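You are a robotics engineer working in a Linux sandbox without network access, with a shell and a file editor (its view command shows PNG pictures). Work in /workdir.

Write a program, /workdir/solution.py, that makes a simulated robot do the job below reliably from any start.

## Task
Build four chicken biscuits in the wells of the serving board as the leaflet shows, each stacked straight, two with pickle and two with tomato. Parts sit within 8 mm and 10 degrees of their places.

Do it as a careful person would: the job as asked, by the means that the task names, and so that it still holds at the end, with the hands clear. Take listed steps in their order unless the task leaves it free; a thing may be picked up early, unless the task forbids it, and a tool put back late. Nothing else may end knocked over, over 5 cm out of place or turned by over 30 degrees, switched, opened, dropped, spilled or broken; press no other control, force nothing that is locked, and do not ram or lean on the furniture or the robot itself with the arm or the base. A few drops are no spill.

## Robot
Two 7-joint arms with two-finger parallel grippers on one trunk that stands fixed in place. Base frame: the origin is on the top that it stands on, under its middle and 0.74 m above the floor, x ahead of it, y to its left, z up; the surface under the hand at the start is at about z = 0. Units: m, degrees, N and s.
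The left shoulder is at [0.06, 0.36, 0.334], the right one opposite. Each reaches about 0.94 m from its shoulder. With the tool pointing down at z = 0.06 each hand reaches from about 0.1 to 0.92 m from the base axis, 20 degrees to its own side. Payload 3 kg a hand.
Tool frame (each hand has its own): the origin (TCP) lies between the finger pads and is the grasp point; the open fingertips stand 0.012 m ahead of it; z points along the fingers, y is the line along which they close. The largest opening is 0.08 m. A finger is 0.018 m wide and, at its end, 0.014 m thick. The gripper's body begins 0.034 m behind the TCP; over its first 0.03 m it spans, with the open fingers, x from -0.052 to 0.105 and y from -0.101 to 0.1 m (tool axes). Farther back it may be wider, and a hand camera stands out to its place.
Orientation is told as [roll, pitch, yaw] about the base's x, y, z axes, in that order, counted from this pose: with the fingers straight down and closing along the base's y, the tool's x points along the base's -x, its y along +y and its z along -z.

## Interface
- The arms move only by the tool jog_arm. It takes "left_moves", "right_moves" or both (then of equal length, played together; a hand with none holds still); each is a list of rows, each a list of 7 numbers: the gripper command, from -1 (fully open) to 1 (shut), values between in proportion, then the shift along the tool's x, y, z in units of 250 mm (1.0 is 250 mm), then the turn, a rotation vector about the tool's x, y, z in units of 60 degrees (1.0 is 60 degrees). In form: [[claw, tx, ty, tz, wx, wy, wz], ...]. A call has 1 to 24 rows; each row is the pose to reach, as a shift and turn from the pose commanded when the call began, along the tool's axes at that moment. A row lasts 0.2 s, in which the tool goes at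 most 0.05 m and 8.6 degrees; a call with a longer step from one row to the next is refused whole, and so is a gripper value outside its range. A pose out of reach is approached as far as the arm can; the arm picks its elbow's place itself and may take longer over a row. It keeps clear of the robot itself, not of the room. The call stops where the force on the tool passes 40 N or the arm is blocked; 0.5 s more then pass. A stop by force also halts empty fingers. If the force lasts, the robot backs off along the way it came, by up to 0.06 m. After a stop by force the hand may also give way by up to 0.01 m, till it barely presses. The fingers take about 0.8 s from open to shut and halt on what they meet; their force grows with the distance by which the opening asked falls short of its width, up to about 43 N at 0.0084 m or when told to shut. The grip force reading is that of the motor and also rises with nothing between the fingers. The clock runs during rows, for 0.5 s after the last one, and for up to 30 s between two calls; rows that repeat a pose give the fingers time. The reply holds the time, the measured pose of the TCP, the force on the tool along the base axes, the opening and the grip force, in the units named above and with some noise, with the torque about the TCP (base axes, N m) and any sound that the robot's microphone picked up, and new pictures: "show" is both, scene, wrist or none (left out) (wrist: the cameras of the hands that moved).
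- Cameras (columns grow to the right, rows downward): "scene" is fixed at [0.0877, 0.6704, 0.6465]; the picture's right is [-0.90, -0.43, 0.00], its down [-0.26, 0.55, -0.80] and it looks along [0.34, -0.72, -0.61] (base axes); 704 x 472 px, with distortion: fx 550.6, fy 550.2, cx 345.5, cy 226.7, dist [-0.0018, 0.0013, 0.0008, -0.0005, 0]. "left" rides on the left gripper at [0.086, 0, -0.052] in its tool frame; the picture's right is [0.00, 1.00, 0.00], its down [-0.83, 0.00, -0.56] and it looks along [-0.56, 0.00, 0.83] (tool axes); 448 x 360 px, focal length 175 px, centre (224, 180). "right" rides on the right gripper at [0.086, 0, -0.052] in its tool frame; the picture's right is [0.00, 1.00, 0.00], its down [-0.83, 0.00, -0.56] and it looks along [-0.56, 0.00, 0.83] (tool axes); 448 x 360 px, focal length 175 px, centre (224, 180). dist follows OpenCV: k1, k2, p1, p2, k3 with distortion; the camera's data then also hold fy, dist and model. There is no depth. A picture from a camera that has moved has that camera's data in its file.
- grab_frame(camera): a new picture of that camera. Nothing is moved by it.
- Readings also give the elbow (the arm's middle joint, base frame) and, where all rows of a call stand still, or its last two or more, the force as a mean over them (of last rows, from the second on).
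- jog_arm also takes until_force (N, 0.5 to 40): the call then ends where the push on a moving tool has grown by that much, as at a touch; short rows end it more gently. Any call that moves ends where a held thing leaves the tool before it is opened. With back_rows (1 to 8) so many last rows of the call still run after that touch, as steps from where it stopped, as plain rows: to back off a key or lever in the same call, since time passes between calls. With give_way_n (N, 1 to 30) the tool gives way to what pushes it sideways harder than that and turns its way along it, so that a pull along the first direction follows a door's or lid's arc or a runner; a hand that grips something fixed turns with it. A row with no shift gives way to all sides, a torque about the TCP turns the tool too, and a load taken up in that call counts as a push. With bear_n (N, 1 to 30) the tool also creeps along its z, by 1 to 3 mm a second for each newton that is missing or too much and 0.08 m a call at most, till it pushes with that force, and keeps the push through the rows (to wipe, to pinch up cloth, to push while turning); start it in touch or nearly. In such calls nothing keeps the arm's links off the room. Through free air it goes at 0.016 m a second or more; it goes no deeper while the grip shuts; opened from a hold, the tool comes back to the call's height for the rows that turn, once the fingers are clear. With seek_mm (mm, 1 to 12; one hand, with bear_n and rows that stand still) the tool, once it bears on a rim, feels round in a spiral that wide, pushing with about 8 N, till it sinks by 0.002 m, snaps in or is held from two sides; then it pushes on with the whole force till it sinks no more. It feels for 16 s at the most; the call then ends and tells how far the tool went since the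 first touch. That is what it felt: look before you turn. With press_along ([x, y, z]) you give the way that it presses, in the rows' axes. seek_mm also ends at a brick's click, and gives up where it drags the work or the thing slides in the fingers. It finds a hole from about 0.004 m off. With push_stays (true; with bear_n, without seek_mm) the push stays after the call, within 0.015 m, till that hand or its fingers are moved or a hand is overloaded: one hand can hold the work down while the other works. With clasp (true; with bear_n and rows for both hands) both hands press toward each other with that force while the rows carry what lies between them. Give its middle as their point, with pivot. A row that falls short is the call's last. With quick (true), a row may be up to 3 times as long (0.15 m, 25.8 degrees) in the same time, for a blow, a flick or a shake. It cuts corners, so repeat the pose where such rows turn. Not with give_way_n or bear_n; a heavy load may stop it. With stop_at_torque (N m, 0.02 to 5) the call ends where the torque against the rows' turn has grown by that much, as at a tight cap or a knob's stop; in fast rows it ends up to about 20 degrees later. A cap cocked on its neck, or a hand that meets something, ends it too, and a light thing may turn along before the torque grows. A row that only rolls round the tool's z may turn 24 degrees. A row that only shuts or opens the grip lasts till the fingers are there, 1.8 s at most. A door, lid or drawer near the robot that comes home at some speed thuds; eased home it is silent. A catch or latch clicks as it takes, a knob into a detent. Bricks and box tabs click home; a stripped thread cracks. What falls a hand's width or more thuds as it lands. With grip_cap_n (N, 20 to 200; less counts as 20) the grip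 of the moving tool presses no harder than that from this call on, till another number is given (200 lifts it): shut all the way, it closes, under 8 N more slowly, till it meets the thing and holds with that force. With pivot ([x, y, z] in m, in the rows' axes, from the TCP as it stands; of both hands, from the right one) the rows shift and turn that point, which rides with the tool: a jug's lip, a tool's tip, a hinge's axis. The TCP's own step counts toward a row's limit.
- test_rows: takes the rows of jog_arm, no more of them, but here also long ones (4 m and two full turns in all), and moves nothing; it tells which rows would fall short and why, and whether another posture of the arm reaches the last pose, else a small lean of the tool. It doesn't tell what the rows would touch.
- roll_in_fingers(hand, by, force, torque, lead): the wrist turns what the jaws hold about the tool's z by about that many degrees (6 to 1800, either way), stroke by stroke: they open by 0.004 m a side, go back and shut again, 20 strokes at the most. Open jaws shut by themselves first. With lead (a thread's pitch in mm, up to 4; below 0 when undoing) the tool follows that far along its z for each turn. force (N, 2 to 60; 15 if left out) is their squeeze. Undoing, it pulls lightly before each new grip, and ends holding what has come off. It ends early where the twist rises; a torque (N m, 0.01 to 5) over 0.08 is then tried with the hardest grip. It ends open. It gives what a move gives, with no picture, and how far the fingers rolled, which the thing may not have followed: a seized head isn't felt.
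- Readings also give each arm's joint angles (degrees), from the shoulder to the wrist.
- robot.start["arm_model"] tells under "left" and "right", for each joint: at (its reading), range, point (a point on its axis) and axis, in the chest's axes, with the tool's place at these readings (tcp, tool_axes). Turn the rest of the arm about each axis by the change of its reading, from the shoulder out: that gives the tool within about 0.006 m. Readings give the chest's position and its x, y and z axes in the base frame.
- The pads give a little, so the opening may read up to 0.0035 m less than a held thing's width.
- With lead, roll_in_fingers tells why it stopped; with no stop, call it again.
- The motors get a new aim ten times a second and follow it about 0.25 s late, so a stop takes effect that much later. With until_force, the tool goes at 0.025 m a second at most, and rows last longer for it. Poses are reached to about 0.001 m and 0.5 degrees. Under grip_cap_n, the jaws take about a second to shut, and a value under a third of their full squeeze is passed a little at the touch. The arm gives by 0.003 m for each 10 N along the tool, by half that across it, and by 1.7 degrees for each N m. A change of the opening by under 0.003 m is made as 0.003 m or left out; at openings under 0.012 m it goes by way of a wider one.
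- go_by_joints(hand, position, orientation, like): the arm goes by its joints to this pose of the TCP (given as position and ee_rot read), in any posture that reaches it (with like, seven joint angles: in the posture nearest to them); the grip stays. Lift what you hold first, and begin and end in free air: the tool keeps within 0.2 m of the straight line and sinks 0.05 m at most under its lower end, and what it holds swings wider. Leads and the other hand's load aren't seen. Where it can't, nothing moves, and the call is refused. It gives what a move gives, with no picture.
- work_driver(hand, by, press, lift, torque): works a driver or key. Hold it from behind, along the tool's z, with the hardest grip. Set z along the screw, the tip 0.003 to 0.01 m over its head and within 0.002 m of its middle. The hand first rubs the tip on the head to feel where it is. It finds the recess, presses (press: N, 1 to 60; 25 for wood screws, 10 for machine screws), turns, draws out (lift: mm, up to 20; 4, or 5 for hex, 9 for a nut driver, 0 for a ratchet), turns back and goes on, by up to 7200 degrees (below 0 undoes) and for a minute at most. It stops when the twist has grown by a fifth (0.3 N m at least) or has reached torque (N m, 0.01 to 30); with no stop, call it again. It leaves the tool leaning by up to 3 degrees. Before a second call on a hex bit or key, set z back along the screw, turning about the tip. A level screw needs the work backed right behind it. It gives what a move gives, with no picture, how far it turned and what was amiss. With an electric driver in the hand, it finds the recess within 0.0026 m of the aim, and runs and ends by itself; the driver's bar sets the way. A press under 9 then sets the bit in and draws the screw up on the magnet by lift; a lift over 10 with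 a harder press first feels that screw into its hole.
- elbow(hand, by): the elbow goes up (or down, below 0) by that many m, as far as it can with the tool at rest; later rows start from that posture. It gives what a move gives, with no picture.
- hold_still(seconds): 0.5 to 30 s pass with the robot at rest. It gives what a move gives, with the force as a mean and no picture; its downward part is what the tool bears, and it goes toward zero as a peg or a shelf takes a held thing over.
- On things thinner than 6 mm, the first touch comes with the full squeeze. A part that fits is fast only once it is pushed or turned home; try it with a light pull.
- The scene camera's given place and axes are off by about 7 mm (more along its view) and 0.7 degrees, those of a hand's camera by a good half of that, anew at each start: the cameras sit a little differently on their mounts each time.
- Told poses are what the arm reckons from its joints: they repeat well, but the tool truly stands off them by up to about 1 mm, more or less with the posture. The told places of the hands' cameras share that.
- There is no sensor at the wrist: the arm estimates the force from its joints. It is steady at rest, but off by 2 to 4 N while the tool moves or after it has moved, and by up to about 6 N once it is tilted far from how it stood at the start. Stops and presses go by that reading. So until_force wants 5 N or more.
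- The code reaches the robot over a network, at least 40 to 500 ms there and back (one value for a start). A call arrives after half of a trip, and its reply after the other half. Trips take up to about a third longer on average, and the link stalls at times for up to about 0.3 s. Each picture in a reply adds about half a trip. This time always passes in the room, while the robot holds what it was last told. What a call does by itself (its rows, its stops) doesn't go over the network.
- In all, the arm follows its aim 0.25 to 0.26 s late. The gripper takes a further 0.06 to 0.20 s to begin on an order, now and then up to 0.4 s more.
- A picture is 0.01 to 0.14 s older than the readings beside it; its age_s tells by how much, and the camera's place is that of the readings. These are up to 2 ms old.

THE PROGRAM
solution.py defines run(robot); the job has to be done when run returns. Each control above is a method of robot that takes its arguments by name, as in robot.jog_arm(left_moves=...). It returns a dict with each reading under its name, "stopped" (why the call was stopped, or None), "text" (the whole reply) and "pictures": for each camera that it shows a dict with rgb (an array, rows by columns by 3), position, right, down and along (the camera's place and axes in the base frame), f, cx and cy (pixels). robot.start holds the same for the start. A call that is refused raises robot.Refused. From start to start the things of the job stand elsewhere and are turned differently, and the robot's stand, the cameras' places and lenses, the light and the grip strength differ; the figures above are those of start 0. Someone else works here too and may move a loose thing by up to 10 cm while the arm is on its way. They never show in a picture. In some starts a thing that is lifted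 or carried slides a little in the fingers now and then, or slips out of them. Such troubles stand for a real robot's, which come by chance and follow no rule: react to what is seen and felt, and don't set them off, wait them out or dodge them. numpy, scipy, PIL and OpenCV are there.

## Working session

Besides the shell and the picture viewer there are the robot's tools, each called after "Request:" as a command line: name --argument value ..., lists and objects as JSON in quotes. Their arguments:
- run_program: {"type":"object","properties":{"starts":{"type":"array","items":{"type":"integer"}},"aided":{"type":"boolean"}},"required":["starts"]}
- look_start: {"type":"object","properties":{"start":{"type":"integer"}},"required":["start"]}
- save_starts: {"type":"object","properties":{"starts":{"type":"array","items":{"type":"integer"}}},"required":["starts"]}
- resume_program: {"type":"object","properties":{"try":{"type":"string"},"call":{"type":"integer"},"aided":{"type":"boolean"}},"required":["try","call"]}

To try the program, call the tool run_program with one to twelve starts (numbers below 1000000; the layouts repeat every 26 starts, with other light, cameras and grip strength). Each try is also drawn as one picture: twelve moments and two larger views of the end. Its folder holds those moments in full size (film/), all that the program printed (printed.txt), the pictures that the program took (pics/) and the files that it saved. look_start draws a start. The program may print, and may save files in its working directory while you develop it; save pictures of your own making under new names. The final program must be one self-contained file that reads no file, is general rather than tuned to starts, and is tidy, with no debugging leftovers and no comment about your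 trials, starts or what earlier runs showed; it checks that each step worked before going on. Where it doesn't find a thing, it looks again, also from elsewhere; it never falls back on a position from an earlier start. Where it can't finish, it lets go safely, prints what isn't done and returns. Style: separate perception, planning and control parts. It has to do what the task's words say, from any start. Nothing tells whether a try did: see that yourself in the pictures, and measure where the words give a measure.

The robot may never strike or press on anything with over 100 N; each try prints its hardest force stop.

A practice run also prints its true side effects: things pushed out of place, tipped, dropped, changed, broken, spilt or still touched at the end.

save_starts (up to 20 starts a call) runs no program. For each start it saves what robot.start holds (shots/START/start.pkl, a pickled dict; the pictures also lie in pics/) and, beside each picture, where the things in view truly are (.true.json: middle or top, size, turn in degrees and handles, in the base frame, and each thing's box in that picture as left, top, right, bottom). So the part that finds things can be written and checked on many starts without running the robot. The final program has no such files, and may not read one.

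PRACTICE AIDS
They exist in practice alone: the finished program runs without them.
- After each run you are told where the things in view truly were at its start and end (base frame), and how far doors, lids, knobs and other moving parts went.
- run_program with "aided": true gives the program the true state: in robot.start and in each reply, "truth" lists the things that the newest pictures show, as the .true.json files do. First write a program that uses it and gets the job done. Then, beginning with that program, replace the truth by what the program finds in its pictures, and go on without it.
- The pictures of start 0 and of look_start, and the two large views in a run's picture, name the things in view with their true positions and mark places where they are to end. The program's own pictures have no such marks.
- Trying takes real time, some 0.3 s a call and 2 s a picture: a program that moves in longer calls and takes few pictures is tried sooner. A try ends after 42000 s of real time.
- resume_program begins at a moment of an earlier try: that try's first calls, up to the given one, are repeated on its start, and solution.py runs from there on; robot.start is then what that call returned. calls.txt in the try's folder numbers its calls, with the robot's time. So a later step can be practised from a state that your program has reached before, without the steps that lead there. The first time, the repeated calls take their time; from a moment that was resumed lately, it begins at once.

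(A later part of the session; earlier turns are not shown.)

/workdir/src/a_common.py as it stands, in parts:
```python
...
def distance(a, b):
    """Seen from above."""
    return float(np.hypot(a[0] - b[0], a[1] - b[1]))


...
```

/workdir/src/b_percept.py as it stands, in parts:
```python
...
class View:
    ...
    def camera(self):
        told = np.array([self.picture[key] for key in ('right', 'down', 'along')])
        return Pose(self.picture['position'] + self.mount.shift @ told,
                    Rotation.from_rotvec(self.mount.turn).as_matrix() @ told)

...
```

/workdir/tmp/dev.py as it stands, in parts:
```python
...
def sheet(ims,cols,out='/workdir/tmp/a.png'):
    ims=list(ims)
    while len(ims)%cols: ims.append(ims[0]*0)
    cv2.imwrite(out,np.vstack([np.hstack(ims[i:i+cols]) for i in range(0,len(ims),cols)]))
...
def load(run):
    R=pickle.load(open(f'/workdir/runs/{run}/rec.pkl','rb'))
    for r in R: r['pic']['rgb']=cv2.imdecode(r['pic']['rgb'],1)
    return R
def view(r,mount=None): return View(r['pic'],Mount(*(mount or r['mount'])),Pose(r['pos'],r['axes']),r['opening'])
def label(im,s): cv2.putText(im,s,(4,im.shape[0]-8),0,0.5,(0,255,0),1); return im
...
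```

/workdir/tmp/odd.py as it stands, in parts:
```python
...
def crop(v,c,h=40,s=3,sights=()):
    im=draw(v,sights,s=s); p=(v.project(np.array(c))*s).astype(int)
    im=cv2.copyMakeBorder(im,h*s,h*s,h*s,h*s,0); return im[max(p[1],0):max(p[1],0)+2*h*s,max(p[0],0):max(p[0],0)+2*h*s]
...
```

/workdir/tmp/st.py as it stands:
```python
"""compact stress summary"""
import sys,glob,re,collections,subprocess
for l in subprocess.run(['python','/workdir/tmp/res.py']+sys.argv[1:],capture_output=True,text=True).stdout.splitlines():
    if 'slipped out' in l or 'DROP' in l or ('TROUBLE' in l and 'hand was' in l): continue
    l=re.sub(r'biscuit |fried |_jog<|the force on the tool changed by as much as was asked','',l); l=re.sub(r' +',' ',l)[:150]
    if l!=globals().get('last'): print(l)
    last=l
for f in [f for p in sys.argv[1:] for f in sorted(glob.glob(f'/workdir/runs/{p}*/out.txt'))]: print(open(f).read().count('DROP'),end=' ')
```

```bash
cd /workdir && python tmp/st.py 032 | awk '{k=$0; gsub(/[0-9.-]+/,"",k); if(c[k]++<5 || /^032/) print} /^032/{delete c}' | cut -c1-140
```

```text
032_start27 t 736 placed 15 max 2.9 tilt 0 placings 16 board err 0.7 slid []
032_start30 t 1349 placed 15 max 2.0 tilt 0 placings 15 board err 0.2 slid ['227: base x-5 z0 t0']
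 ODD base [0.373, 0.169, 0.016] tilt 20
 grasp base [0.3729, 0.1662, 0.007] SLANT 13@90 dz 17 r 0.368 off 2 yaw 70 lean 0/0 fold 0 cost 0.93
 TROUBLE 170 a base sits askew in the fingers.
 ODD chicken round [0.315, -0.102, 0.016] tilt 10
 grasp chicken round [0.3147, -0.1007, 0.0079] SLANT 13@-90 dz 16 r 0.364 off 2 yaw 30 lean 0/0 fold 0 cost 1.68
 ODD pickle slice [0.366, -0.073, 0.017] tilt 14
 grasp pickle slice [0.3663, -0.0723, 0.0127] SLANT 13@-90 dz 14 r 0.420 off 1 yaw -80 lean 0/0 fold 0 cost 0.93
 END No crown can be found.
 END Not done: stack 3 (with pickle slice) lacks its crown.
032_start31 t 1439 placed 15 max 2.4 tilt 0 placings 16 board err 1.8 slid ['525:slice x-5 z-0 t1']
 ODD tomato slice [0.268, -0.046, 0.014] tilt 26
 grasp tomato slice [0.2686, -0.045, 0.0097] SLANT 24@-90 dz 14 r 0.378 off 6 yaw 80 lean 0/0 fold 0 cost 1.41
 ODD crown [0.357, 0.184, 0.021] tilt 25
 grasp crown [0.3558, 0.1788, 0.0101] SLANT 24@60 dz 17 r 0.347 off 4 yaw 60 lean 0/0 fold 0 cost 0.67
032_start32 t 1372 placed 15 max 3.0 tilt 180 placings 16 board err 1.3 slid ['453:slice x-0 z1 t179']
 ODD chicken round [0.356, -0.142, 0.017] tilt 13
 stacks [(2, 0.9), (1, 1.4), (1, 0.6), (1, 1.9)] UNSEEN 1
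 grasp chicken round [0.3548, -0.1402, 0.0096] SLANT 13@-60 dz 16 r 0.368 off 2 yaw 50 lean 0/0 fold 0 cost 1.78
 ODD chicken round [0.326, -0.253, 0.017] tilt 12
 grasp chicken round [0.3252, -0.2548, 0.0095] SLANT 13@60 dz 19 r 0.285 off 2 yaw 222 lean 0/0 fold 1 cost 0.95
 ODD pickle slice [0.322, -0.072, 0.021] tilt 180
 ODD pickle slice [0.272, 0.047, 0.051] tilt 180
 grasp crown [0.4073, 0.1577, 0.0057] SLANT 13@-90 dz 24 r 0.402 off 2 yaw 0 lean 0/0 fold 0 cost 2.47
 TROUBLE 576 the jaws did not meet a crown.
 ODD pickle slice [0.272, 0.047, 0.051] tilt 180
 !! call 599 move<lower<pick<bring t 965.9 6 : [] [0.4084, 0.1546, 0.0234] [0.1, -0.4, -0.7] 0.1
 ODD pickle slice [0.272, 0.047, 0.051] tilt 180
032_start33 t 888 placed 15 max 2.4 tilt 0 placings 16 board err 1.0 slid []
 ODD chicken round [0.395, -0.082, 0.019] tilt 33
 grasp chicken round [0.39, -0.0821, 0.0119] SLANT 24@0 dz 18 r 0.431 off 3 yaw 0 lean 0/0 fold 0 cost 0.60
032_start34 t 934 placed 14 max 3.3 tilt 0 placings 15 board err 0.9 slid []
 TROUBLE 47 a base is not where it should be.
 ODD chicken round [0.341, -0.052, 0.017] tilt 25
 grasp chicken round [0.3409, -0.0487, 0.01] SLANT 24@-90 dz 15 r 0.419 off 3 yaw 80 lean 0/0 fold 0 cost 1.08
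 ODD tomato slice [0.374, -0.098, 0.012] tilt 10
 grasp tomato slice [0.3743, -0.0967, 0.0078] SLANT 13@-60 dz 14 r 0.410 off 1 yaw -10 lean 0/0 fold 0 cost 0.85
 grasp crown [0.3598, 0.1342, 0.035] SLANT 50@30 dz 14 r 0.375 off 8 yaw 30 lean 0/0 fold 0 cost 0.33
 TROUBLE 596 a crown sits askew in the fingers.
 ODD crown [0.259, 0.061, 0.034] tilt 153
 ODD crown [0.259, 0.061, 0.034] tilt 154
 END No crown can be found.
 END Not done: stack 3 (with pickle slice) lacks its crown.
5 17 11 11 8 9 
```

```bash
cd /workdir && cat > tmp/t4.py <<'E'
__name__='x'
exec(open('/workdir/tmp/odd.py').read())
ims=[]
for d,c,lo,hi in (('032_start30',(0.447,0.089,0.011),900,2000),('032_start34',(0.259,0.061,0.034),700,2000),('032_start32',(0.407,0.156,0.011),545,570)):
    R=[r for r in load(d) if lo<r['n']<hi and r['hand']=='left' and r['tag'].startswith('look_from')]
    V=sorted([view(r) for r in R[-14:]],key=lambda v:distance(v.camera.position,c))
    for v in V[:6]: ims.append(label(crop(v,c).copy(),d[-2:]))
sheet(ims,6)
E
python tmp/t4.py; grep -E "DROP|TROUBLE|grasp" runs/032_start30/out.txt | tail -4 | cut -c1-150;  grep -E "DROP|TROUBLE|grasp|check_hold|held" runs/032_start34/out.txt | grep -A9 -B4 "SLANT 50" | cut -c1-190
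```

```text
  grasp biscuit crown [0.256, 0.3982, 0.004]  r 0.200 off 0 yaw 231 lean 0/-4 fold 1 cost 1.11
  DROP call 903 biscuit crown row 2 of 13 ['set_folded', 'place']
TROUBLE 907 a biscuit crown slipped out of the fingers.
  grasp biscuit crown [0.2785, 0.3766, 0.004]  r 0.219 off 0 yaw 184 lean 0/0 fold 1 cost 0.00
  DROP call 568 biscuit crown row 10 of 16 ['travel', 'hover_over']
    569 check_hold<place t 686 l [0.349, 0.017, 0.1186] w 0.0528 F 0.0 it crown [0.264, 0.37, 0.015] rel [85.0, 352.2, 116.9] tilt 0 
      held None
TROUBLE 569 a biscuit crown slipped out of the fingers.
  grasp biscuit crown [0.3598, 0.1342, 0.035] SLANT 50@30 dz 14 r 0.375 off 8 yaw 30 lean 0/0 fold 0 cost 0.33
    596 check_hold<pick t 715 l [0.3667, 0.1384, 0.085] w 0.0538 F 2.6 it crown [0.333, 0.381, 0.015] rel [-91.3, 227.0, 81.9] tilt 0 55.8/0.0 53.8/2.7
      held None
TROUBLE 596 a biscuit crown sits askew in the fingers.
    598 check_hold<withdraw t 716 l [0.3666, 0.1381, 0.0951] w 0.0538 F 2.6 it crown [0.333, 0.381, 0.015] rel [-91.5, 227.2, 92.0] tilt 0 
      held None
  !! call 600 jog_arm _jog<move<travel<put_aside<withdraw t 717.5 stopped in row 4 (left hand): the held thing left the tool [] [0.401, 0.1712, 0.0952] [-0.5, 0.0, -0.1] 1.8
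  grasp biscuit crown [0.4172, 0.1893, 0.0]  r 0.396 off 0 yaw 10 lean 0/0 fold 0 cost 0.35
    630 check_hold<pick t 750 l [0.4177, 0.1883, 0.0539] w 0.0532 F 3.2 it crown [0.333, 0.381, 0.015] rel [50.8, 204.1, 50.5] tilt 0 55.0/0.1 53.2/3.5
      held ([-0.6, 0.0, 18.0], 'q 0.89 face 0.80')
```

View /workdir/tmp/a.png

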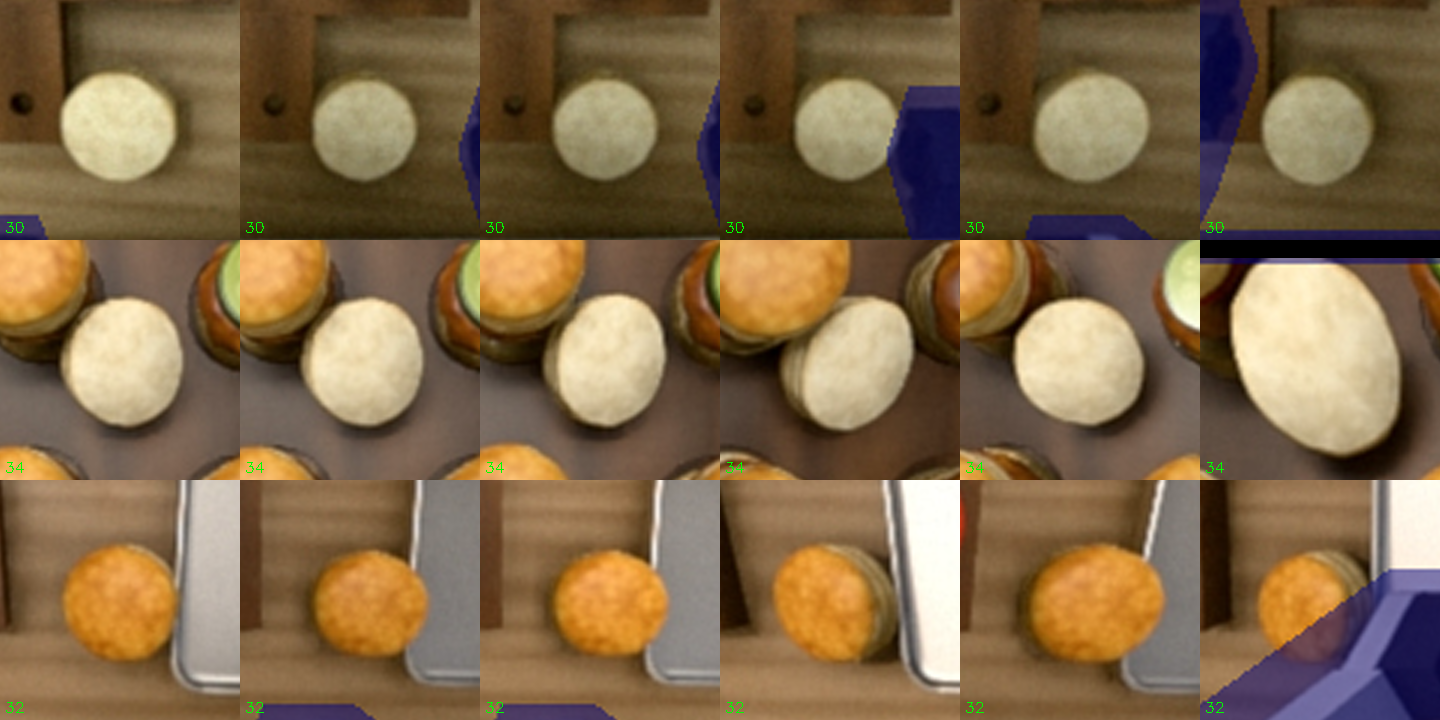

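```bash
cd /workdir; cat mk.sh; wc -l src/*; cat src/a_common.py src/b_percept.py
```

```text
cd /workdir; if [ "$1" = final ]; then cat src/[a-e]_*.py > solution.py; else (cat src/[a-e]_*.py; sed "s/@STRESS@/${1:-0}/;s/@SEED@/${2:-0}/" src/z_dev.py) > solution.py; fi; python -m py_compile solution.py && wc -l solution.py
  120 src/a_common.py
  410 src/b_percept.py
  311 src/c_plan.py
  141 src/d_control.py
  408 src/e_job.py
   84 src/z_dev.py
 1474 total
"""Builds four chicken biscuits in the wells of the serving board, layer by layer as the leaflet shows.

The left hand brings the biscuit halves from its tray, the right hand the chicken and the slices.
All lengths are in metres and in the base frame, all angles in degrees unless they are named otherwise.
"""
from collections import namedtuple
from contextlib import suppress
from dataclasses import dataclass, field
from itertools import chain, combinations, islice, product

import cv2
import numpy as np
from scipy import ndimage
from scipy.optimize import least_squares
from scipy.spatial.transform import Rotation

# ======================================================================================================
# The things of the job
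# ======================================================================================================


@dataclass(frozen=True)
class Kind:
    name: str
    hand: str
    diameter: float
    height: float
    grasp_height: float     # of the TCP over the part's underside
    pre_gap: float          # the jaws first close to the diameter plus this
    profile: tuple          # (radius, height) of the rings that make up its outline, lowest first
    hue: tuple              # of its top face
    saturation: tuple

    @property
    def thin(self):
        """The grip force does not tell whether such a part is held."""
        return self.height < 0.01


BASE = Kind('biscuit base', 'left', 0.054, 0.016, 0.017, 0.0014,
            ((0.026, 0.001), (0.027, 0.013), (0.0255, 0.016)), (33, 55), (0.11, 0.42))
CROWN = Kind('biscuit crown', 'left', 0.054, 0.022, 0.018, 0.0014,
             ((0.0265, 0.001), (0.027, 0.013), (0.024, 0.018), (0.016, 0.0212)), (21, 37), (0.50, 1.1))
CHICKEN = Kind('chicken round', 'right', 0.055, 0.017, 0.016, 0.0014,
               ((0.024, 0.002), (0.027, 0.009), (0.025, 0.0143), (0.018, 0.017)), (9, 22), (0.35, 1.1))
TOMATO = Kind('tomato slice', 'right', 0.048, 0.008, 0.0146, 0.001,
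              ((0.0235, 0.0005), (0.024, 0.004), (0.0235, 0.008)), (-20, 10), (0.15, 1.1))
PICKLE = Kind('pickle slice', 'right', 0.042, 0.008, 0.0146, 0.0007,
              ((0.0205, 0.0005), (0.021, 0.004), (0.0205, 0.008)), (56, 100), (0.075, 1.1))
KINDS = (BASE, CHICKEN, TOMATO, PICKLE, CROWN)

TRAY_FLOOR = 0.004
TRAY_RIM = 0.013
TRAY_HALF_SIZE = np.array([0.147, 0.104])
TRAY_RIM_WIDTH = 0.008
COB_TOP = 0.075
BOARD_TOP = 0.017
WELL_FLOOR = 0.014
# The board's own frame lies in the middle of its square, with x along the handle.
BOARD_OUTLINE = np.array([(-0.1, -0.1), (0.1, -0.1), (0.1, -0.02), (0.17, -0.02),
                          (0.17, 0.02), (0.1, 0.02), (0.1, 0.1), (-0.1, 0.1)])
WELLS = np.array([(0.05, 0.05), (0.05, -0.05), (-0.05, 0.05), (-0.05, -0.05)])
WELL_SLICES = (TOMATO, PICKLE, PICKLE, TOMATO)

UP = np.array([0.0, 0.0, 1.0])
FINGERS_DOWN = np.diag([-1.0, 1.0, -1.0])

Pose = namedtuple('Pose', 'position axes')


def heading(degrees):
    return np.array([np.cos(np.radians(degrees)), np.sin(np.radians(degrees))])


def bearing(vector):
    return float(np.degrees(np.arctan2(vector[1], vector[0])))


def wrapped(degrees):
    return (degrees + 180.0) % 360.0 - 180.0


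def distance(a, b):
    """Seen from above."""
    return float(np.hypot(a[0] - b[0], a[1] - b[1]))


def at_height(xy, z):
    xy = np.asarray(xy, float)[..., :2]
    return np.concatenate([xy, np.broadcast_to(z, xy.shape[:-1])[..., None]], axis=-1)


def circle(count):
    return heading(np.arange(count) * 360.0 / count).T


def tilted(points, normal):
    """The points, turned as a level thing is turned when its top comes to face this way."""
    axis = np.cross(UP, normal)
    return Rotation.from_rotvec(axis / np.sinc(np.arccos(min(normal[2], 1.0)) / np.pi)).apply(points)


@dataclass(frozen=True)
class Frame:
    """Where a flat thing lies on the table."""
    x: float
    y: float
    yaw: float

    @property
    def turn(self):
        return np.array([heading(self.yaw), heading(self.yaw + 90.0)])

    def to_base(self, points):
        return np.asarray(points) @ self.turn + (self.x, self.y)

    def to_own(self, points):
        return (np.asarray(points)[..., :2] - (self.x, self.y)) @ self.turn.T


# ======================================================================================================
# Perception
# ======================================================================================================

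GRID = 0.002                # cell size of the top views in which parts are sought
RING_POINTS = 48
TRAY_BRIGHTNESS = 175       # pictures are scaled so that the trays come out this bright
SLANTS = [UP] + [at_height(way * np.sin(tilt), np.cos(tilt))
                 for tilt in np.radians([13, 24, 36, 50, 65, 80]) for way in circle(12)]

Sighting = namedtuple('Sighting', 'kind foot quality view')


@dataclass
class Mount:
    """How a hand camera differs from what is told: shift and turn in its own axes, and colour gains."""
    shift: np.ndarray = field(default_factory=lambda: np.zeros(3))
    turn: np.ndarray = field(default_factory=lambda: np.zeros(3))
    gains: np.ndarray = field(default_factory=lambda: np.ones(3))

    def balance_white(self, pictures):
        """Takes the trays, the brightest nearly grey things in view, as the standard of white."""
        pixels = np.concatenate([cv2.blur(p['rgb'], (5, 5))[:230:3, ::3].reshape(-1, 3) for p in pictures]) + 1.0
        pixels = pixels[pixels.max(axis=1) < 250]
        grey = pixels[:, 2] >= np.percentile(pixels[:, 2], 88)
        for _ in range(3):
            self.gains = np.median(pixels[grey, 1:2] / pixels[grey], axis=0)
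            tint = np.ptp(np.log(pixels * self.gains), axis=1)
            grey = (tint < 0.09) & (pixels[:, 1] > np.median(pixels[:, 1]))
        self.gains *= TRAY_BRIGHTNESS / np.median(pixels[grey, 1])


class View:
    """A picture of a hand camera, with the pose and the opening that the hand had."""

    def __init__(self, picture, mount, tool, opening):
        self.picture, self.mount, self.tool, self.opening = picture, mount, tool, opening
        rgb = cv2.GaussianBlur((picture['rgb'] * mount.gains / 255.0).astype(np.float32), (0, 0), 0.7)
        self.lab = cv2.cvtColor(np.clip(rgb, 0, 1), cv2.COLOR_RGB2Lab) * np.float32([0.6, 1, 1])
        smooth = cv2.GaussianBlur(rgb, (0, 0), 0.8)
        self.saturation = 1 - smooth.min(axis=2) / (smooth.max(axis=2) + 0.004)
        red, green, blue = cv2.split(smooth ** 2)       # in linear light, glare leaves the hue alone
        self.hue = np.degrees(np.arctan2(np.sqrt(3) * (green - blue), 2 * red - green - blue)).astype(np.float32)
        raw = cv2.blur(picture['rgb'], (3, 3)).astype(np.float32)
        self.burnt_out = ramps(raw[..., 0], (248, 300), 3) * ramps(raw[..., 1], (232, 300), 6)
        self.clear = self._past_fingers()

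    @property
    def camera(self):
        told = np.array([self.picture[key] for key in ('right', 'down', 'along')])
        return Pose(self.picture['position'] + self.mount.shift @ told,
                    Rotation.from_rotvec(self.mount.turn).as_matrix() @ told)

    def project(self, points):
        camera = self.camera
        local = (points - camera.position) @ camera.axes.T
        return local[..., :2] / np.maximum(local[..., 2:], 1e-3) * self.picture['f'] + (
            self.picture['cx'], self.picture['cy'])

    def hull(self, points):
        return cv2.convexHull(np.round(np.clip(self.project(points), -4000, 4000)).astype(np.int32))

    def _past_fingers(self):
        clear = np.ones(self.hue.shape, np.float32)
        clear[312:] = 0
        pad = [(x, y, z) for x in (-0.010, 0.010) for y in (0.0, 0.015) for z in (-0.012, 0.012)]
        link = [(x, y, z) for x in (-0.010, 0.016) for y, z in ((0.004, -0.012), (0.008, -0.045), (0.035, -0.030))]
        for side in (-1, 1):
            finger = (np.array(pad + link) + (0, self.opening / 2, 0)) * (1, side, 1)
            cv2.fillConvexPoly(clear, self.hull(self.tool.position + finger @ self.tool.axes.T), 0)
        return cv2.erode(clear, np.ones((5, 5), np.uint8), borderValue=0)

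    def hide(self, points):
        """Marks what lies behind this convex body as unseen."""
        cv2.fillConvexPoly(self.clear, self.hull(points), 0)

    def colour_match(self, kind):
        """The pale bases lose their colour in an overexposed picture."""
        match = ramps(self.hue, kind.hue, 2.5) * ramps(self.saturation, kind.saturation, 0.04)
        return np.maximum(match, self.burnt_out) if kind is BASE else match


def ramps(values, limits, softness):
    """1 well inside the limits, 0 well outside."""
    margin = np.minimum(values - limits[0], limits[1] - values)
    return np.clip(0.5 + margin / (2 * softness), 0, 1).astype(np.float32)


def sample(image, pixels):
    pixels = np.clip(pixels, -100, 2000).astype(np.float32)
    return cv2.remap(image, pixels[..., 0], pixels[..., 1], cv2.INTER_LINEAR, borderValue=0)


def grid_round(centre, reach, cell):
    steps = np.arange(-np.ceil(reach / cell), np.ceil(reach / cell) + 1) * cell
    return np.stack(np.meshgrid(centre[0] + steps, centre[1] + steps, indexing='ij'), axis=-1)


def body_points(kind, foot, normal=UP):
    rings = [at_height(circle(RING_POINTS) * radius, height) for radius, height in kind.profile]
    return foot + tilted(np.concatenate(rings), normal)


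def silhouette(view, kind, foot, normal=UP):
    """Points on a part's outline, their outward normals in the picture, and which lie on its lowest ring."""
    points = body_points(kind, foot, normal)
    order = cv2.convexHull(view.project(points).astype(np.float32), returnPoints=False).ravel()
    points = points[order]
    pixels = view.project(points)
    along = np.roll(pixels, -1, axis=0) - np.roll(pixels, 1, axis=0)
    normals = along[:, ::-1] * (1, -1) / (np.linalg.norm(along, axis=1, keepdims=True) + 1e-9)
    normals *= np.sign(np.sum(normals * (pixels - pixels.mean(0)), axis=1, keepdims=True))
    return points, normals, order < RING_POINTS


def cross_sections(view, image, pixels, normals, half_length):
    """The image along each normal, at half-pixel steps, and whether nothing hides the middle of each."""
    offsets = np.arange(-half_length, half_length + 0.01, 0.5)
    lines = pixels[:, None] + normals[:, None] * offsets[:, None]
    seen = sample(view.clear, lines[:, np.abs(offsets) <= 2]).min(axis=1) > 0.99
    return offsets, sample(image, lines), seen


def strongest_near(offsets, response, expected, window):
    """For each cross-section the place and the height of the peak that lies near the expected place."""
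    near = np.abs(offsets - expected[:, None]) <= np.reshape(window, (-1, 1))
    near[:, [0, -1]] = False
    index = np.clip(np.argmax(np.where(near, response, -np.inf), axis=1), 1, len(offsets) - 2)
    before, peak, after = (response[np.arange(len(index)), index + step] for step in (-1, 0, 1))
    is_peak = (peak >= before) & (peak >= after)
    shift = 0.25 * (after - before) / np.maximum(2 * peak - before - after, 1e-6)
    return offsets[index] + np.where(is_peak, shift, 0), np.where(is_peak, peak, 0)


def robust_solve(jacobian, measured, weights, start, scale):
    solution = np.array(start, float)
    for _ in range(6):
        trust = weights / (1 + ((measured - jacobian @ solution) / scale) ** 2)
        normal = jacobian.T @ (jacobian * trust[:, None])
        solution = np.linalg.solve(normal + 1e-3 * np.eye(len(solution)), jacobian.T @ (trust * measured))
    return solution


def fit_outline(view, kind, foot, reach=0.004, directions=np.eye(3)[:2], foot_trust=0.25, normal=UP):
    """Shifts a part along the directions till its outline lies on colour edges. Gives a Sighting or None.

    The edge at the foot of a lying part counts for little, since its shadow begins there."""
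    quality = 0.0
    for search in (reach, 0.001):
        points, normals, at_foot = silhouette(view, kind, foot, normal)
        trust = np.where(at_foot, foot_trust, 1.0)
        pixels = view.project(points)
        jacobian = np.stack([np.sum((view.project(points + 1e-3 * d) - pixels) * normals, axis=1) / 1e-3
                             for d in directions], axis=1)
        per_mm = view.picture['f'] / np.linalg.norm(foot - view.camera.position) / 1000
        half_length = np.ceil(np.linalg.norm(jacobian, axis=1).max() * search * 1.5 + 2.5 * per_mm + 3)
        offsets, colours, seen = cross_sections(view, view.lab, pixels, normals, min(half_length, 60))
        if np.sum(trust * seen) < 0.5 * np.sum(trust):
            return None
        jacobian, trust = jacobian[seen], trust[seen]
        edge = np.linalg.norm(ndimage.gaussian_filter1d(colours[seen], 1.2, axis=1, order=1), axis=2) * 2
        shifts = np.array(list(product(np.arange(-search, search + 1e-5, 0.0005), repeat=len(directions))))
        index = np.clip(np.round((shifts @ jacobian.T - offsets[0]) * 2).astype(int), 0, len(offsets) - 1)
        blurred = ndimage.gaussian_filter1d(np.sqrt(edge), max(1.0, 1.5 * per_mm), axis=1)
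        shift = shifts[np.argmax(blurred[np.arange(len(trust)), index] @ trust)]
        measured, strength = strongest_near(offsets, edge, jacobian @ shift, 1.0 + 2.0 * per_mm)
        found = np.clip(strength / 2.5, 0, 1)
        shift = robust_solve(jacobian, measured, trust * found, shift, 0.4 + 1.0 * per_mm)
        misfit = (measured - jacobian @ shift) / (0.7 + 1.8 * per_mm)
        inner, outer = (colours[seen][np.arange(len(trust)), np.searchsorted(offsets[1:], measured + gap)]
                        for gap in (-1.5 - 1.5 * per_mm, 1.5 + 1.5 * per_mm))
        contrast = np.clip(np.linalg.norm(inner - outer, axis=1) / 9.0, 0, 1)
        quality = float(np.sum(trust * (found > 0) * contrast * np.exp(-misfit ** 2)) / np.sum(trust))
        foot = foot + shift @ directions
    return Sighting(kind, foot, quality, view)


def face_match(view, kind, foot, normal=UP):
    """The share of a part's top face that has the colour of its kind."""
    spots = np.concatenate([circle(12) * kind.diameter * share for share in (0.12, 0.25, 0.37)])
    pixels = view.project(foot + tilted(at_height(spots, kind.height), normal))[None]
    seen = sample(view.clear, pixels) > 0.99
    return float(np.sum(sample(view.colour_match(kind), pixels) * seen) / max(seen.sum(), 18))


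def disc_kernel(radius):
    cells = grid_round((0, 0), radius, GRID)
    kernel = (np.linalg.norm(cells, axis=-1) <= radius).astype(np.float32)
    return kernel / kernel.sum()


def find_parts(view, kind, floor, centre, reach):
    """All parts of a kind that lie flat at this height within reach of the centre, best first."""
    radius = kind.diameter / 2
    cells = grid_round(centre, reach + radius + 0.01, GRID)
    pixels = view.project(at_height(cells, floor + kind.profile[-2][1]))
    seen = (sample(view.clear, pixels) > 0.99).astype(np.float32)
    face = disc_kernel(0.8 * radius)
    share_seen = cv2.filter2D(seen, -1, face)
    filled = cv2.filter2D(sample(view.colour_match(kind), pixels) * seen, -1, face) / np.maximum(share_seen, 0.6)

    lab = sample(view.lab, pixels)
    contrast, count = np.zeros_like(seen), np.zeros_like(seen)
    for way in circle(24):
        inner, outer = (tuple(-np.round(way * (radius + gap) / GRID).astype(int)) for gap in (-0.004, 0.004))
        both = np.roll(seen, inner, (0, 1)) * np.roll(seen, outer, (0, 1))
        step = np.linalg.norm(np.roll(lab, inner, (0, 1)) - np.roll(lab, outer, (0, 1)), axis=-1)
        contrast += both * np.minimum(step / 10.0, 1)
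        count += both
    score = cv2.GaussianBlur(filled * contrast / np.maximum(count, 14), (0, 0), 1.0)
    score[np.linalg.norm(cells - centre[:2], axis=-1) > reach] = 0

    peaks = np.argwhere((score > 0.55) & (score == ndimage.maximum_filter(score, int(radius / GRID) | 1)))
    fits = [fit_outline(view, kind, at_height(cells[i, j], floor)) for i, j in peaks]
    sightings = []
    for fit in sorted((f for f in fits if f and f.quality > 0.5), key=lambda f: -f.quality):
        if all(distance(fit.foot, other.foot) > radius for other in sightings):
            sightings.append(fit)
    return sightings


def find_held(view, kind, foot, normal):
    """The Sighting of a held part, which may have slid along the jaws. None if it is gone or askew."""
    along_jaws = np.cross(view.tool.axes[:, 1], normal)
    fit = fit_outline(view, kind, foot, 0.010, along_jaws[None], foot_trust=1.0, normal=normal)
    return fit if fit and fit.quality > 0.56 else None


def meeting_point(sightings):
    """The foot on which sightings from different places agree best, and the worst miss."""
    lift = UP * sightings[0].kind.profile[-2][1]
    cameras = np.array([s.view.camera.position for s in sightings])
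    rays = np.array([s.foot + lift for s in sightings]) - cameras
    rays /= np.linalg.norm(rays, axis=1, keepdims=True)
    across = np.eye(3) - rays[:, :, None] * rays[:, None, :]
    point = np.linalg.lstsq(across.sum(axis=0), np.einsum('nij,nj->i', across, cameras), rcond=None)[0]
    return point - lift, np.linalg.norm(np.einsum('nij,nj->ni', across, point - cameras), axis=1).max()


def locate_parts(views, kind, centre, reach):
    """The feet of all parts of a kind that at least two of the views show, at any height, best first."""
    sightings = [s for view in views for floor in (TRAY_FLOOR, 0.035)
                 for s in find_parts(view, kind, floor, centre, reach)]
    guesses = []
    for first, second in combinations(sightings, 2):
        if first.view is not second.view:
            foot, miss = meeting_point([first, second])
            if miss < 0.003 and -0.008 < foot[2] < 0.075 and all(np.linalg.norm(foot - g) > 0.006 for g in guesses):
                guesses.append(foot)
    rated = []
    for guess in guesses:
        fits = [fit for fit in (fit_outline(view, kind, guess, 0.002) for view in views)
                if fit and fit.quality > 0.5 and face_match(fit.view, kind, fit.foot) > 0.5]
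        if len(fits) > 1 and np.linalg.norm(meeting_point(fits)[0] - guess) < 0.012:
            rated.append((sum(fit.quality for fit in fits), meeting_point(fits)[0]))
    feet = []
    for _, foot in sorted(rated, key=lambda pair: -pair[0]):
        if all(distance(foot, other) > kind.diameter / 3 for other in feet):
            feet.append(foot)
    return feet


def fit_slant(views, kind, foot):
    """The foot and the normal of a part that may lie aslant on something."""
    views = sorted(views, key=lambda view: distance(view.camera.position, foot))[:5]
    rated = [(0.0, foot, UP)]
    for normal in SLANTS:
        guess = foot + (UP - normal) * kind.height / 2
        for reach in (0.006, 0.001):
            fits = [fit for fit in (fit_outline(view, kind, guess, reach, normal=normal) for view in views)
                    if fit and fit.quality > 0.4]
            if len(fits) < 2:
                break
            guess = meeting_point(fits)[0]
        else:
            rated.append((sum(fit.quality for fit in fits), guess, normal))
    return max(rated, key=lambda entry: entry[0])[1:]


def refind(view, kind, foot, normal=UP):
    """The foot of a part that should lie near this one, or None. One view only confirms a part that lies aslant."""
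    if normal[2] < 1:
        fit = fit_outline(view, kind, foot, normal=normal)
        return foot if fit and fit.quality > 0.45 and face_match(view, kind, fit.foot, normal) > 0.4 else None
    sightings = find_parts(view, kind, foot[2], foot, 0.02)
    return sightings[0].foot if sightings else None


def group_sightings(sightings):
    """One list for each part."""
    tracks = []
    for sighting in sightings:
        for track in tracks:
            if track[0].kind is sighting.kind and distance(track[0].foot, sighting.foot) < 0.025:
                track.append(sighting)
                break
        else:
            tracks.append([sighting])
    return tracks


def calibrate_mount(mount, tracks):
    """Adjusts the mount till the sightings of each part, taken from different poses, agree.

    Gives the disagreement that is left, in pixels."""
    middles = [[s.foot + UP * s.kind.profile[-2][1] for s in track] for track in tracks]
    pixels = [[s.view.project(m) for s, m in zip(track, points)] for track, points in zip(tracks, middles)]
    start = np.array([np.mean(points, axis=0) for points in middles])

    def residuals(unknowns):
        mount.shift, mount.turn = unknowns[:3] / 1000, np.radians(unknowns[3:6])
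        places = start + at_height(unknowns[6:].reshape(-1, 2) / 1000, 0.0)
        errors = [s.view.project(place) - pixel for track, seen, place in zip(tracks, pixels, places)
                  for s, pixel in zip(track, seen)]
        return np.concatenate(errors + [unknowns[:3] * 0.06, unknowns[3:6] * 0.8])

    guess = np.concatenate([mount.shift * 1000, np.degrees(mount.turn), np.zeros(2 * len(tracks))])
    best = least_squares(residuals, guess, loss='cauchy', f_scale=0.7)
    return float(np.median(np.abs(residuals(best.x)[:-6])))


def board_likeness(view):
    """The board's wood is redder than the table's."""
    return ramps(view.hue, (4, 24), 4.5) * ramps(view.saturation, (0.15, 2), 0.04) * 2 - 1


def tray_likeness(view):
    return ramps(view.saturation, (-1, 0.18), 0.08) * 2 - 1


Slab = namedtuple('Slab', 'outline top likeness')       # likeness: +1 on the thing, -1 beside it
BOARD = Slab(BOARD_OUTLINE, BOARD_TOP, board_likeness)
TRAY = Slab(TRAY_HALF_SIZE * [(-1, -1), (1, -1), (1, 1), (-1, 1)], TRAY_RIM, tray_likeness)


def points_along(outline):
    """Points on the straight stretches of an outline, with their outward normals."""
    points, normals = [], []
    for first, last in zip(outline, np.roll(outline, -1, axis=0)):
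        length = np.linalg.norm(last - first)
        for gone in np.arange(0.012, length - 0.010, 0.006):
            points.append(first + (last - first) * gone / length)
            normals.append((last - first)[::-1] * (1, -1) / length)
    return np.array(points), np.array(normals)


def fit_slab(view, slab, frame):
    """Shifts and turns the board or a tray till its outline lies on its edge. Gives the frame and the quality."""
    rim, outward = points_along(slab.outline)
    likeness = slab.likeness(view)
    quality = 0.0
    for search in (0.008, 0.004, 0.002):
        flat, ways = frame.to_base(rim), outward @ frame.turn
        side_in_view = np.sum((view.camera.position[:2] - flat) * ways, axis=1) > 0
        points = at_height(flat, np.where(side_in_view, 0.0, slab.top))
        pixels = view.project(points)
        along = view.project(points + at_height(ways[:, ::-1] * (-1e-3, 1e-3), 0.0)) - pixels
        across = (view.project(points + at_height(ways * 1e-3, 0.0)) - pixels) / 1e-3
        normals = along[:, ::-1] * (1, -1) / (np.linalg.norm(along, axis=1, keepdims=True) + 1e-9)
        gain = np.sum(normals * across, axis=1)
        normals, gain = normals * np.sign(gain)[:, None], np.abs(gain) + 1e-6
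        offsets, sections, seen = cross_sections(view, likeness, pixels, normals, 24)
        fall = ndimage.gaussian_filter1d(sections, 2.5, axis=1, order=1) * -2
        measured, strength = strongest_near(offsets, fall, np.zeros(len(rim)), 1.5 + gain * search)
        found = seen * (strength > 0.18)
        lever = rim[:, 0] * outward[:, 1] - rim[:, 1] * outward[:, 0]
        jacobian = np.column_stack([ways, lever / 0.1])
        weights = found * np.where(side_in_view, 0.5, 1.0)
        if np.linalg.eigvalsh(jacobian.T @ (jacobian * weights[:, None]))[0] < 1:
            return frame, 0.0
        step = robust_solve(jacobian, measured / gain, weights, np.zeros(3), search / 3)
        frame = Frame(frame.x + step[0], frame.y + step[1], frame.yaw + np.degrees(step[2] / 0.1))
        quality = float(np.sum(found * (np.abs(measured / gain - jacobian @ step) < 0.0025)) / seen.sum())
    return frame, quality


def find_slab(view, slab, centre, reach, last_seen=None):
    """Seeks the board or a tray at any turn within reach of the centre. Gives its Frame or None.

    Where the view leaves the turn in doubt, the one nearest to that last seen wins."""
    cell, half = 0.005, 0.2
    cells = grid_round(centre, reach + half, cell)
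    pixels = view.project(at_height(cells, 0.012))
    likeness = sample(slab.likeness(view), pixels) * (sample(view.clear, pixels) > 0.99)
    size = len(grid_round((0, 0), half, cell))
    band = np.ones((7, 7), np.uint8)
    best_score, best = -np.inf, None
    for yaw in range(0, 360, 3):
        corners = Frame(0.0, 0.0, yaw).to_base(slab.outline)[:, ::-1] / cell + size // 2
        shape = cv2.fillPoly(np.zeros((size, size), np.float32), [np.round(corners * 16).astype(np.int32)], 1, shift=4)
        template = 2 * shape - cv2.dilate(shape, band) - 0.8 * cv2.erode(shape, band)
        scores = cv2.matchTemplate(likeness, template, cv2.TM_CCORR)
        if last_seen and abs(wrapped(yaw - last_seen.yaw)) < 45:
            scores += 80
        i, j = np.unravel_index(np.argmax(scores), scores.shape)
        if scores[i, j] > best_score:
            best_score, best = scores[i, j], Frame(*cells[i + size // 2, j + size // 2], wrapped(yaw))
    frame, quality = fit_slab(view, slab, best)
    return frame if quality > 0.55 else None


def find_cobs(view, centre, reach):
    """Points on the table over which something yellow stands as tall as a corn cob."""
    yellow = ramps(view.hue, (36, 54), 2.0) * ramps(view.saturation, (0.5, 2), 0.05)
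    yellow = cv2.morphologyEx(yellow, cv2.MORPH_CLOSE, np.ones((9, 9), np.uint8))
    cells = grid_round(centre, reach, 0.005)
    column = np.min([sample(yellow, view.project(at_height(cells, z))) for z in (0.015, 0.03, 0.045)], axis=0)
    return cells[cv2.morphologyEx(column, cv2.MORPH_OPEN, np.ones((3, 3), np.uint8)) > 0.5]
```

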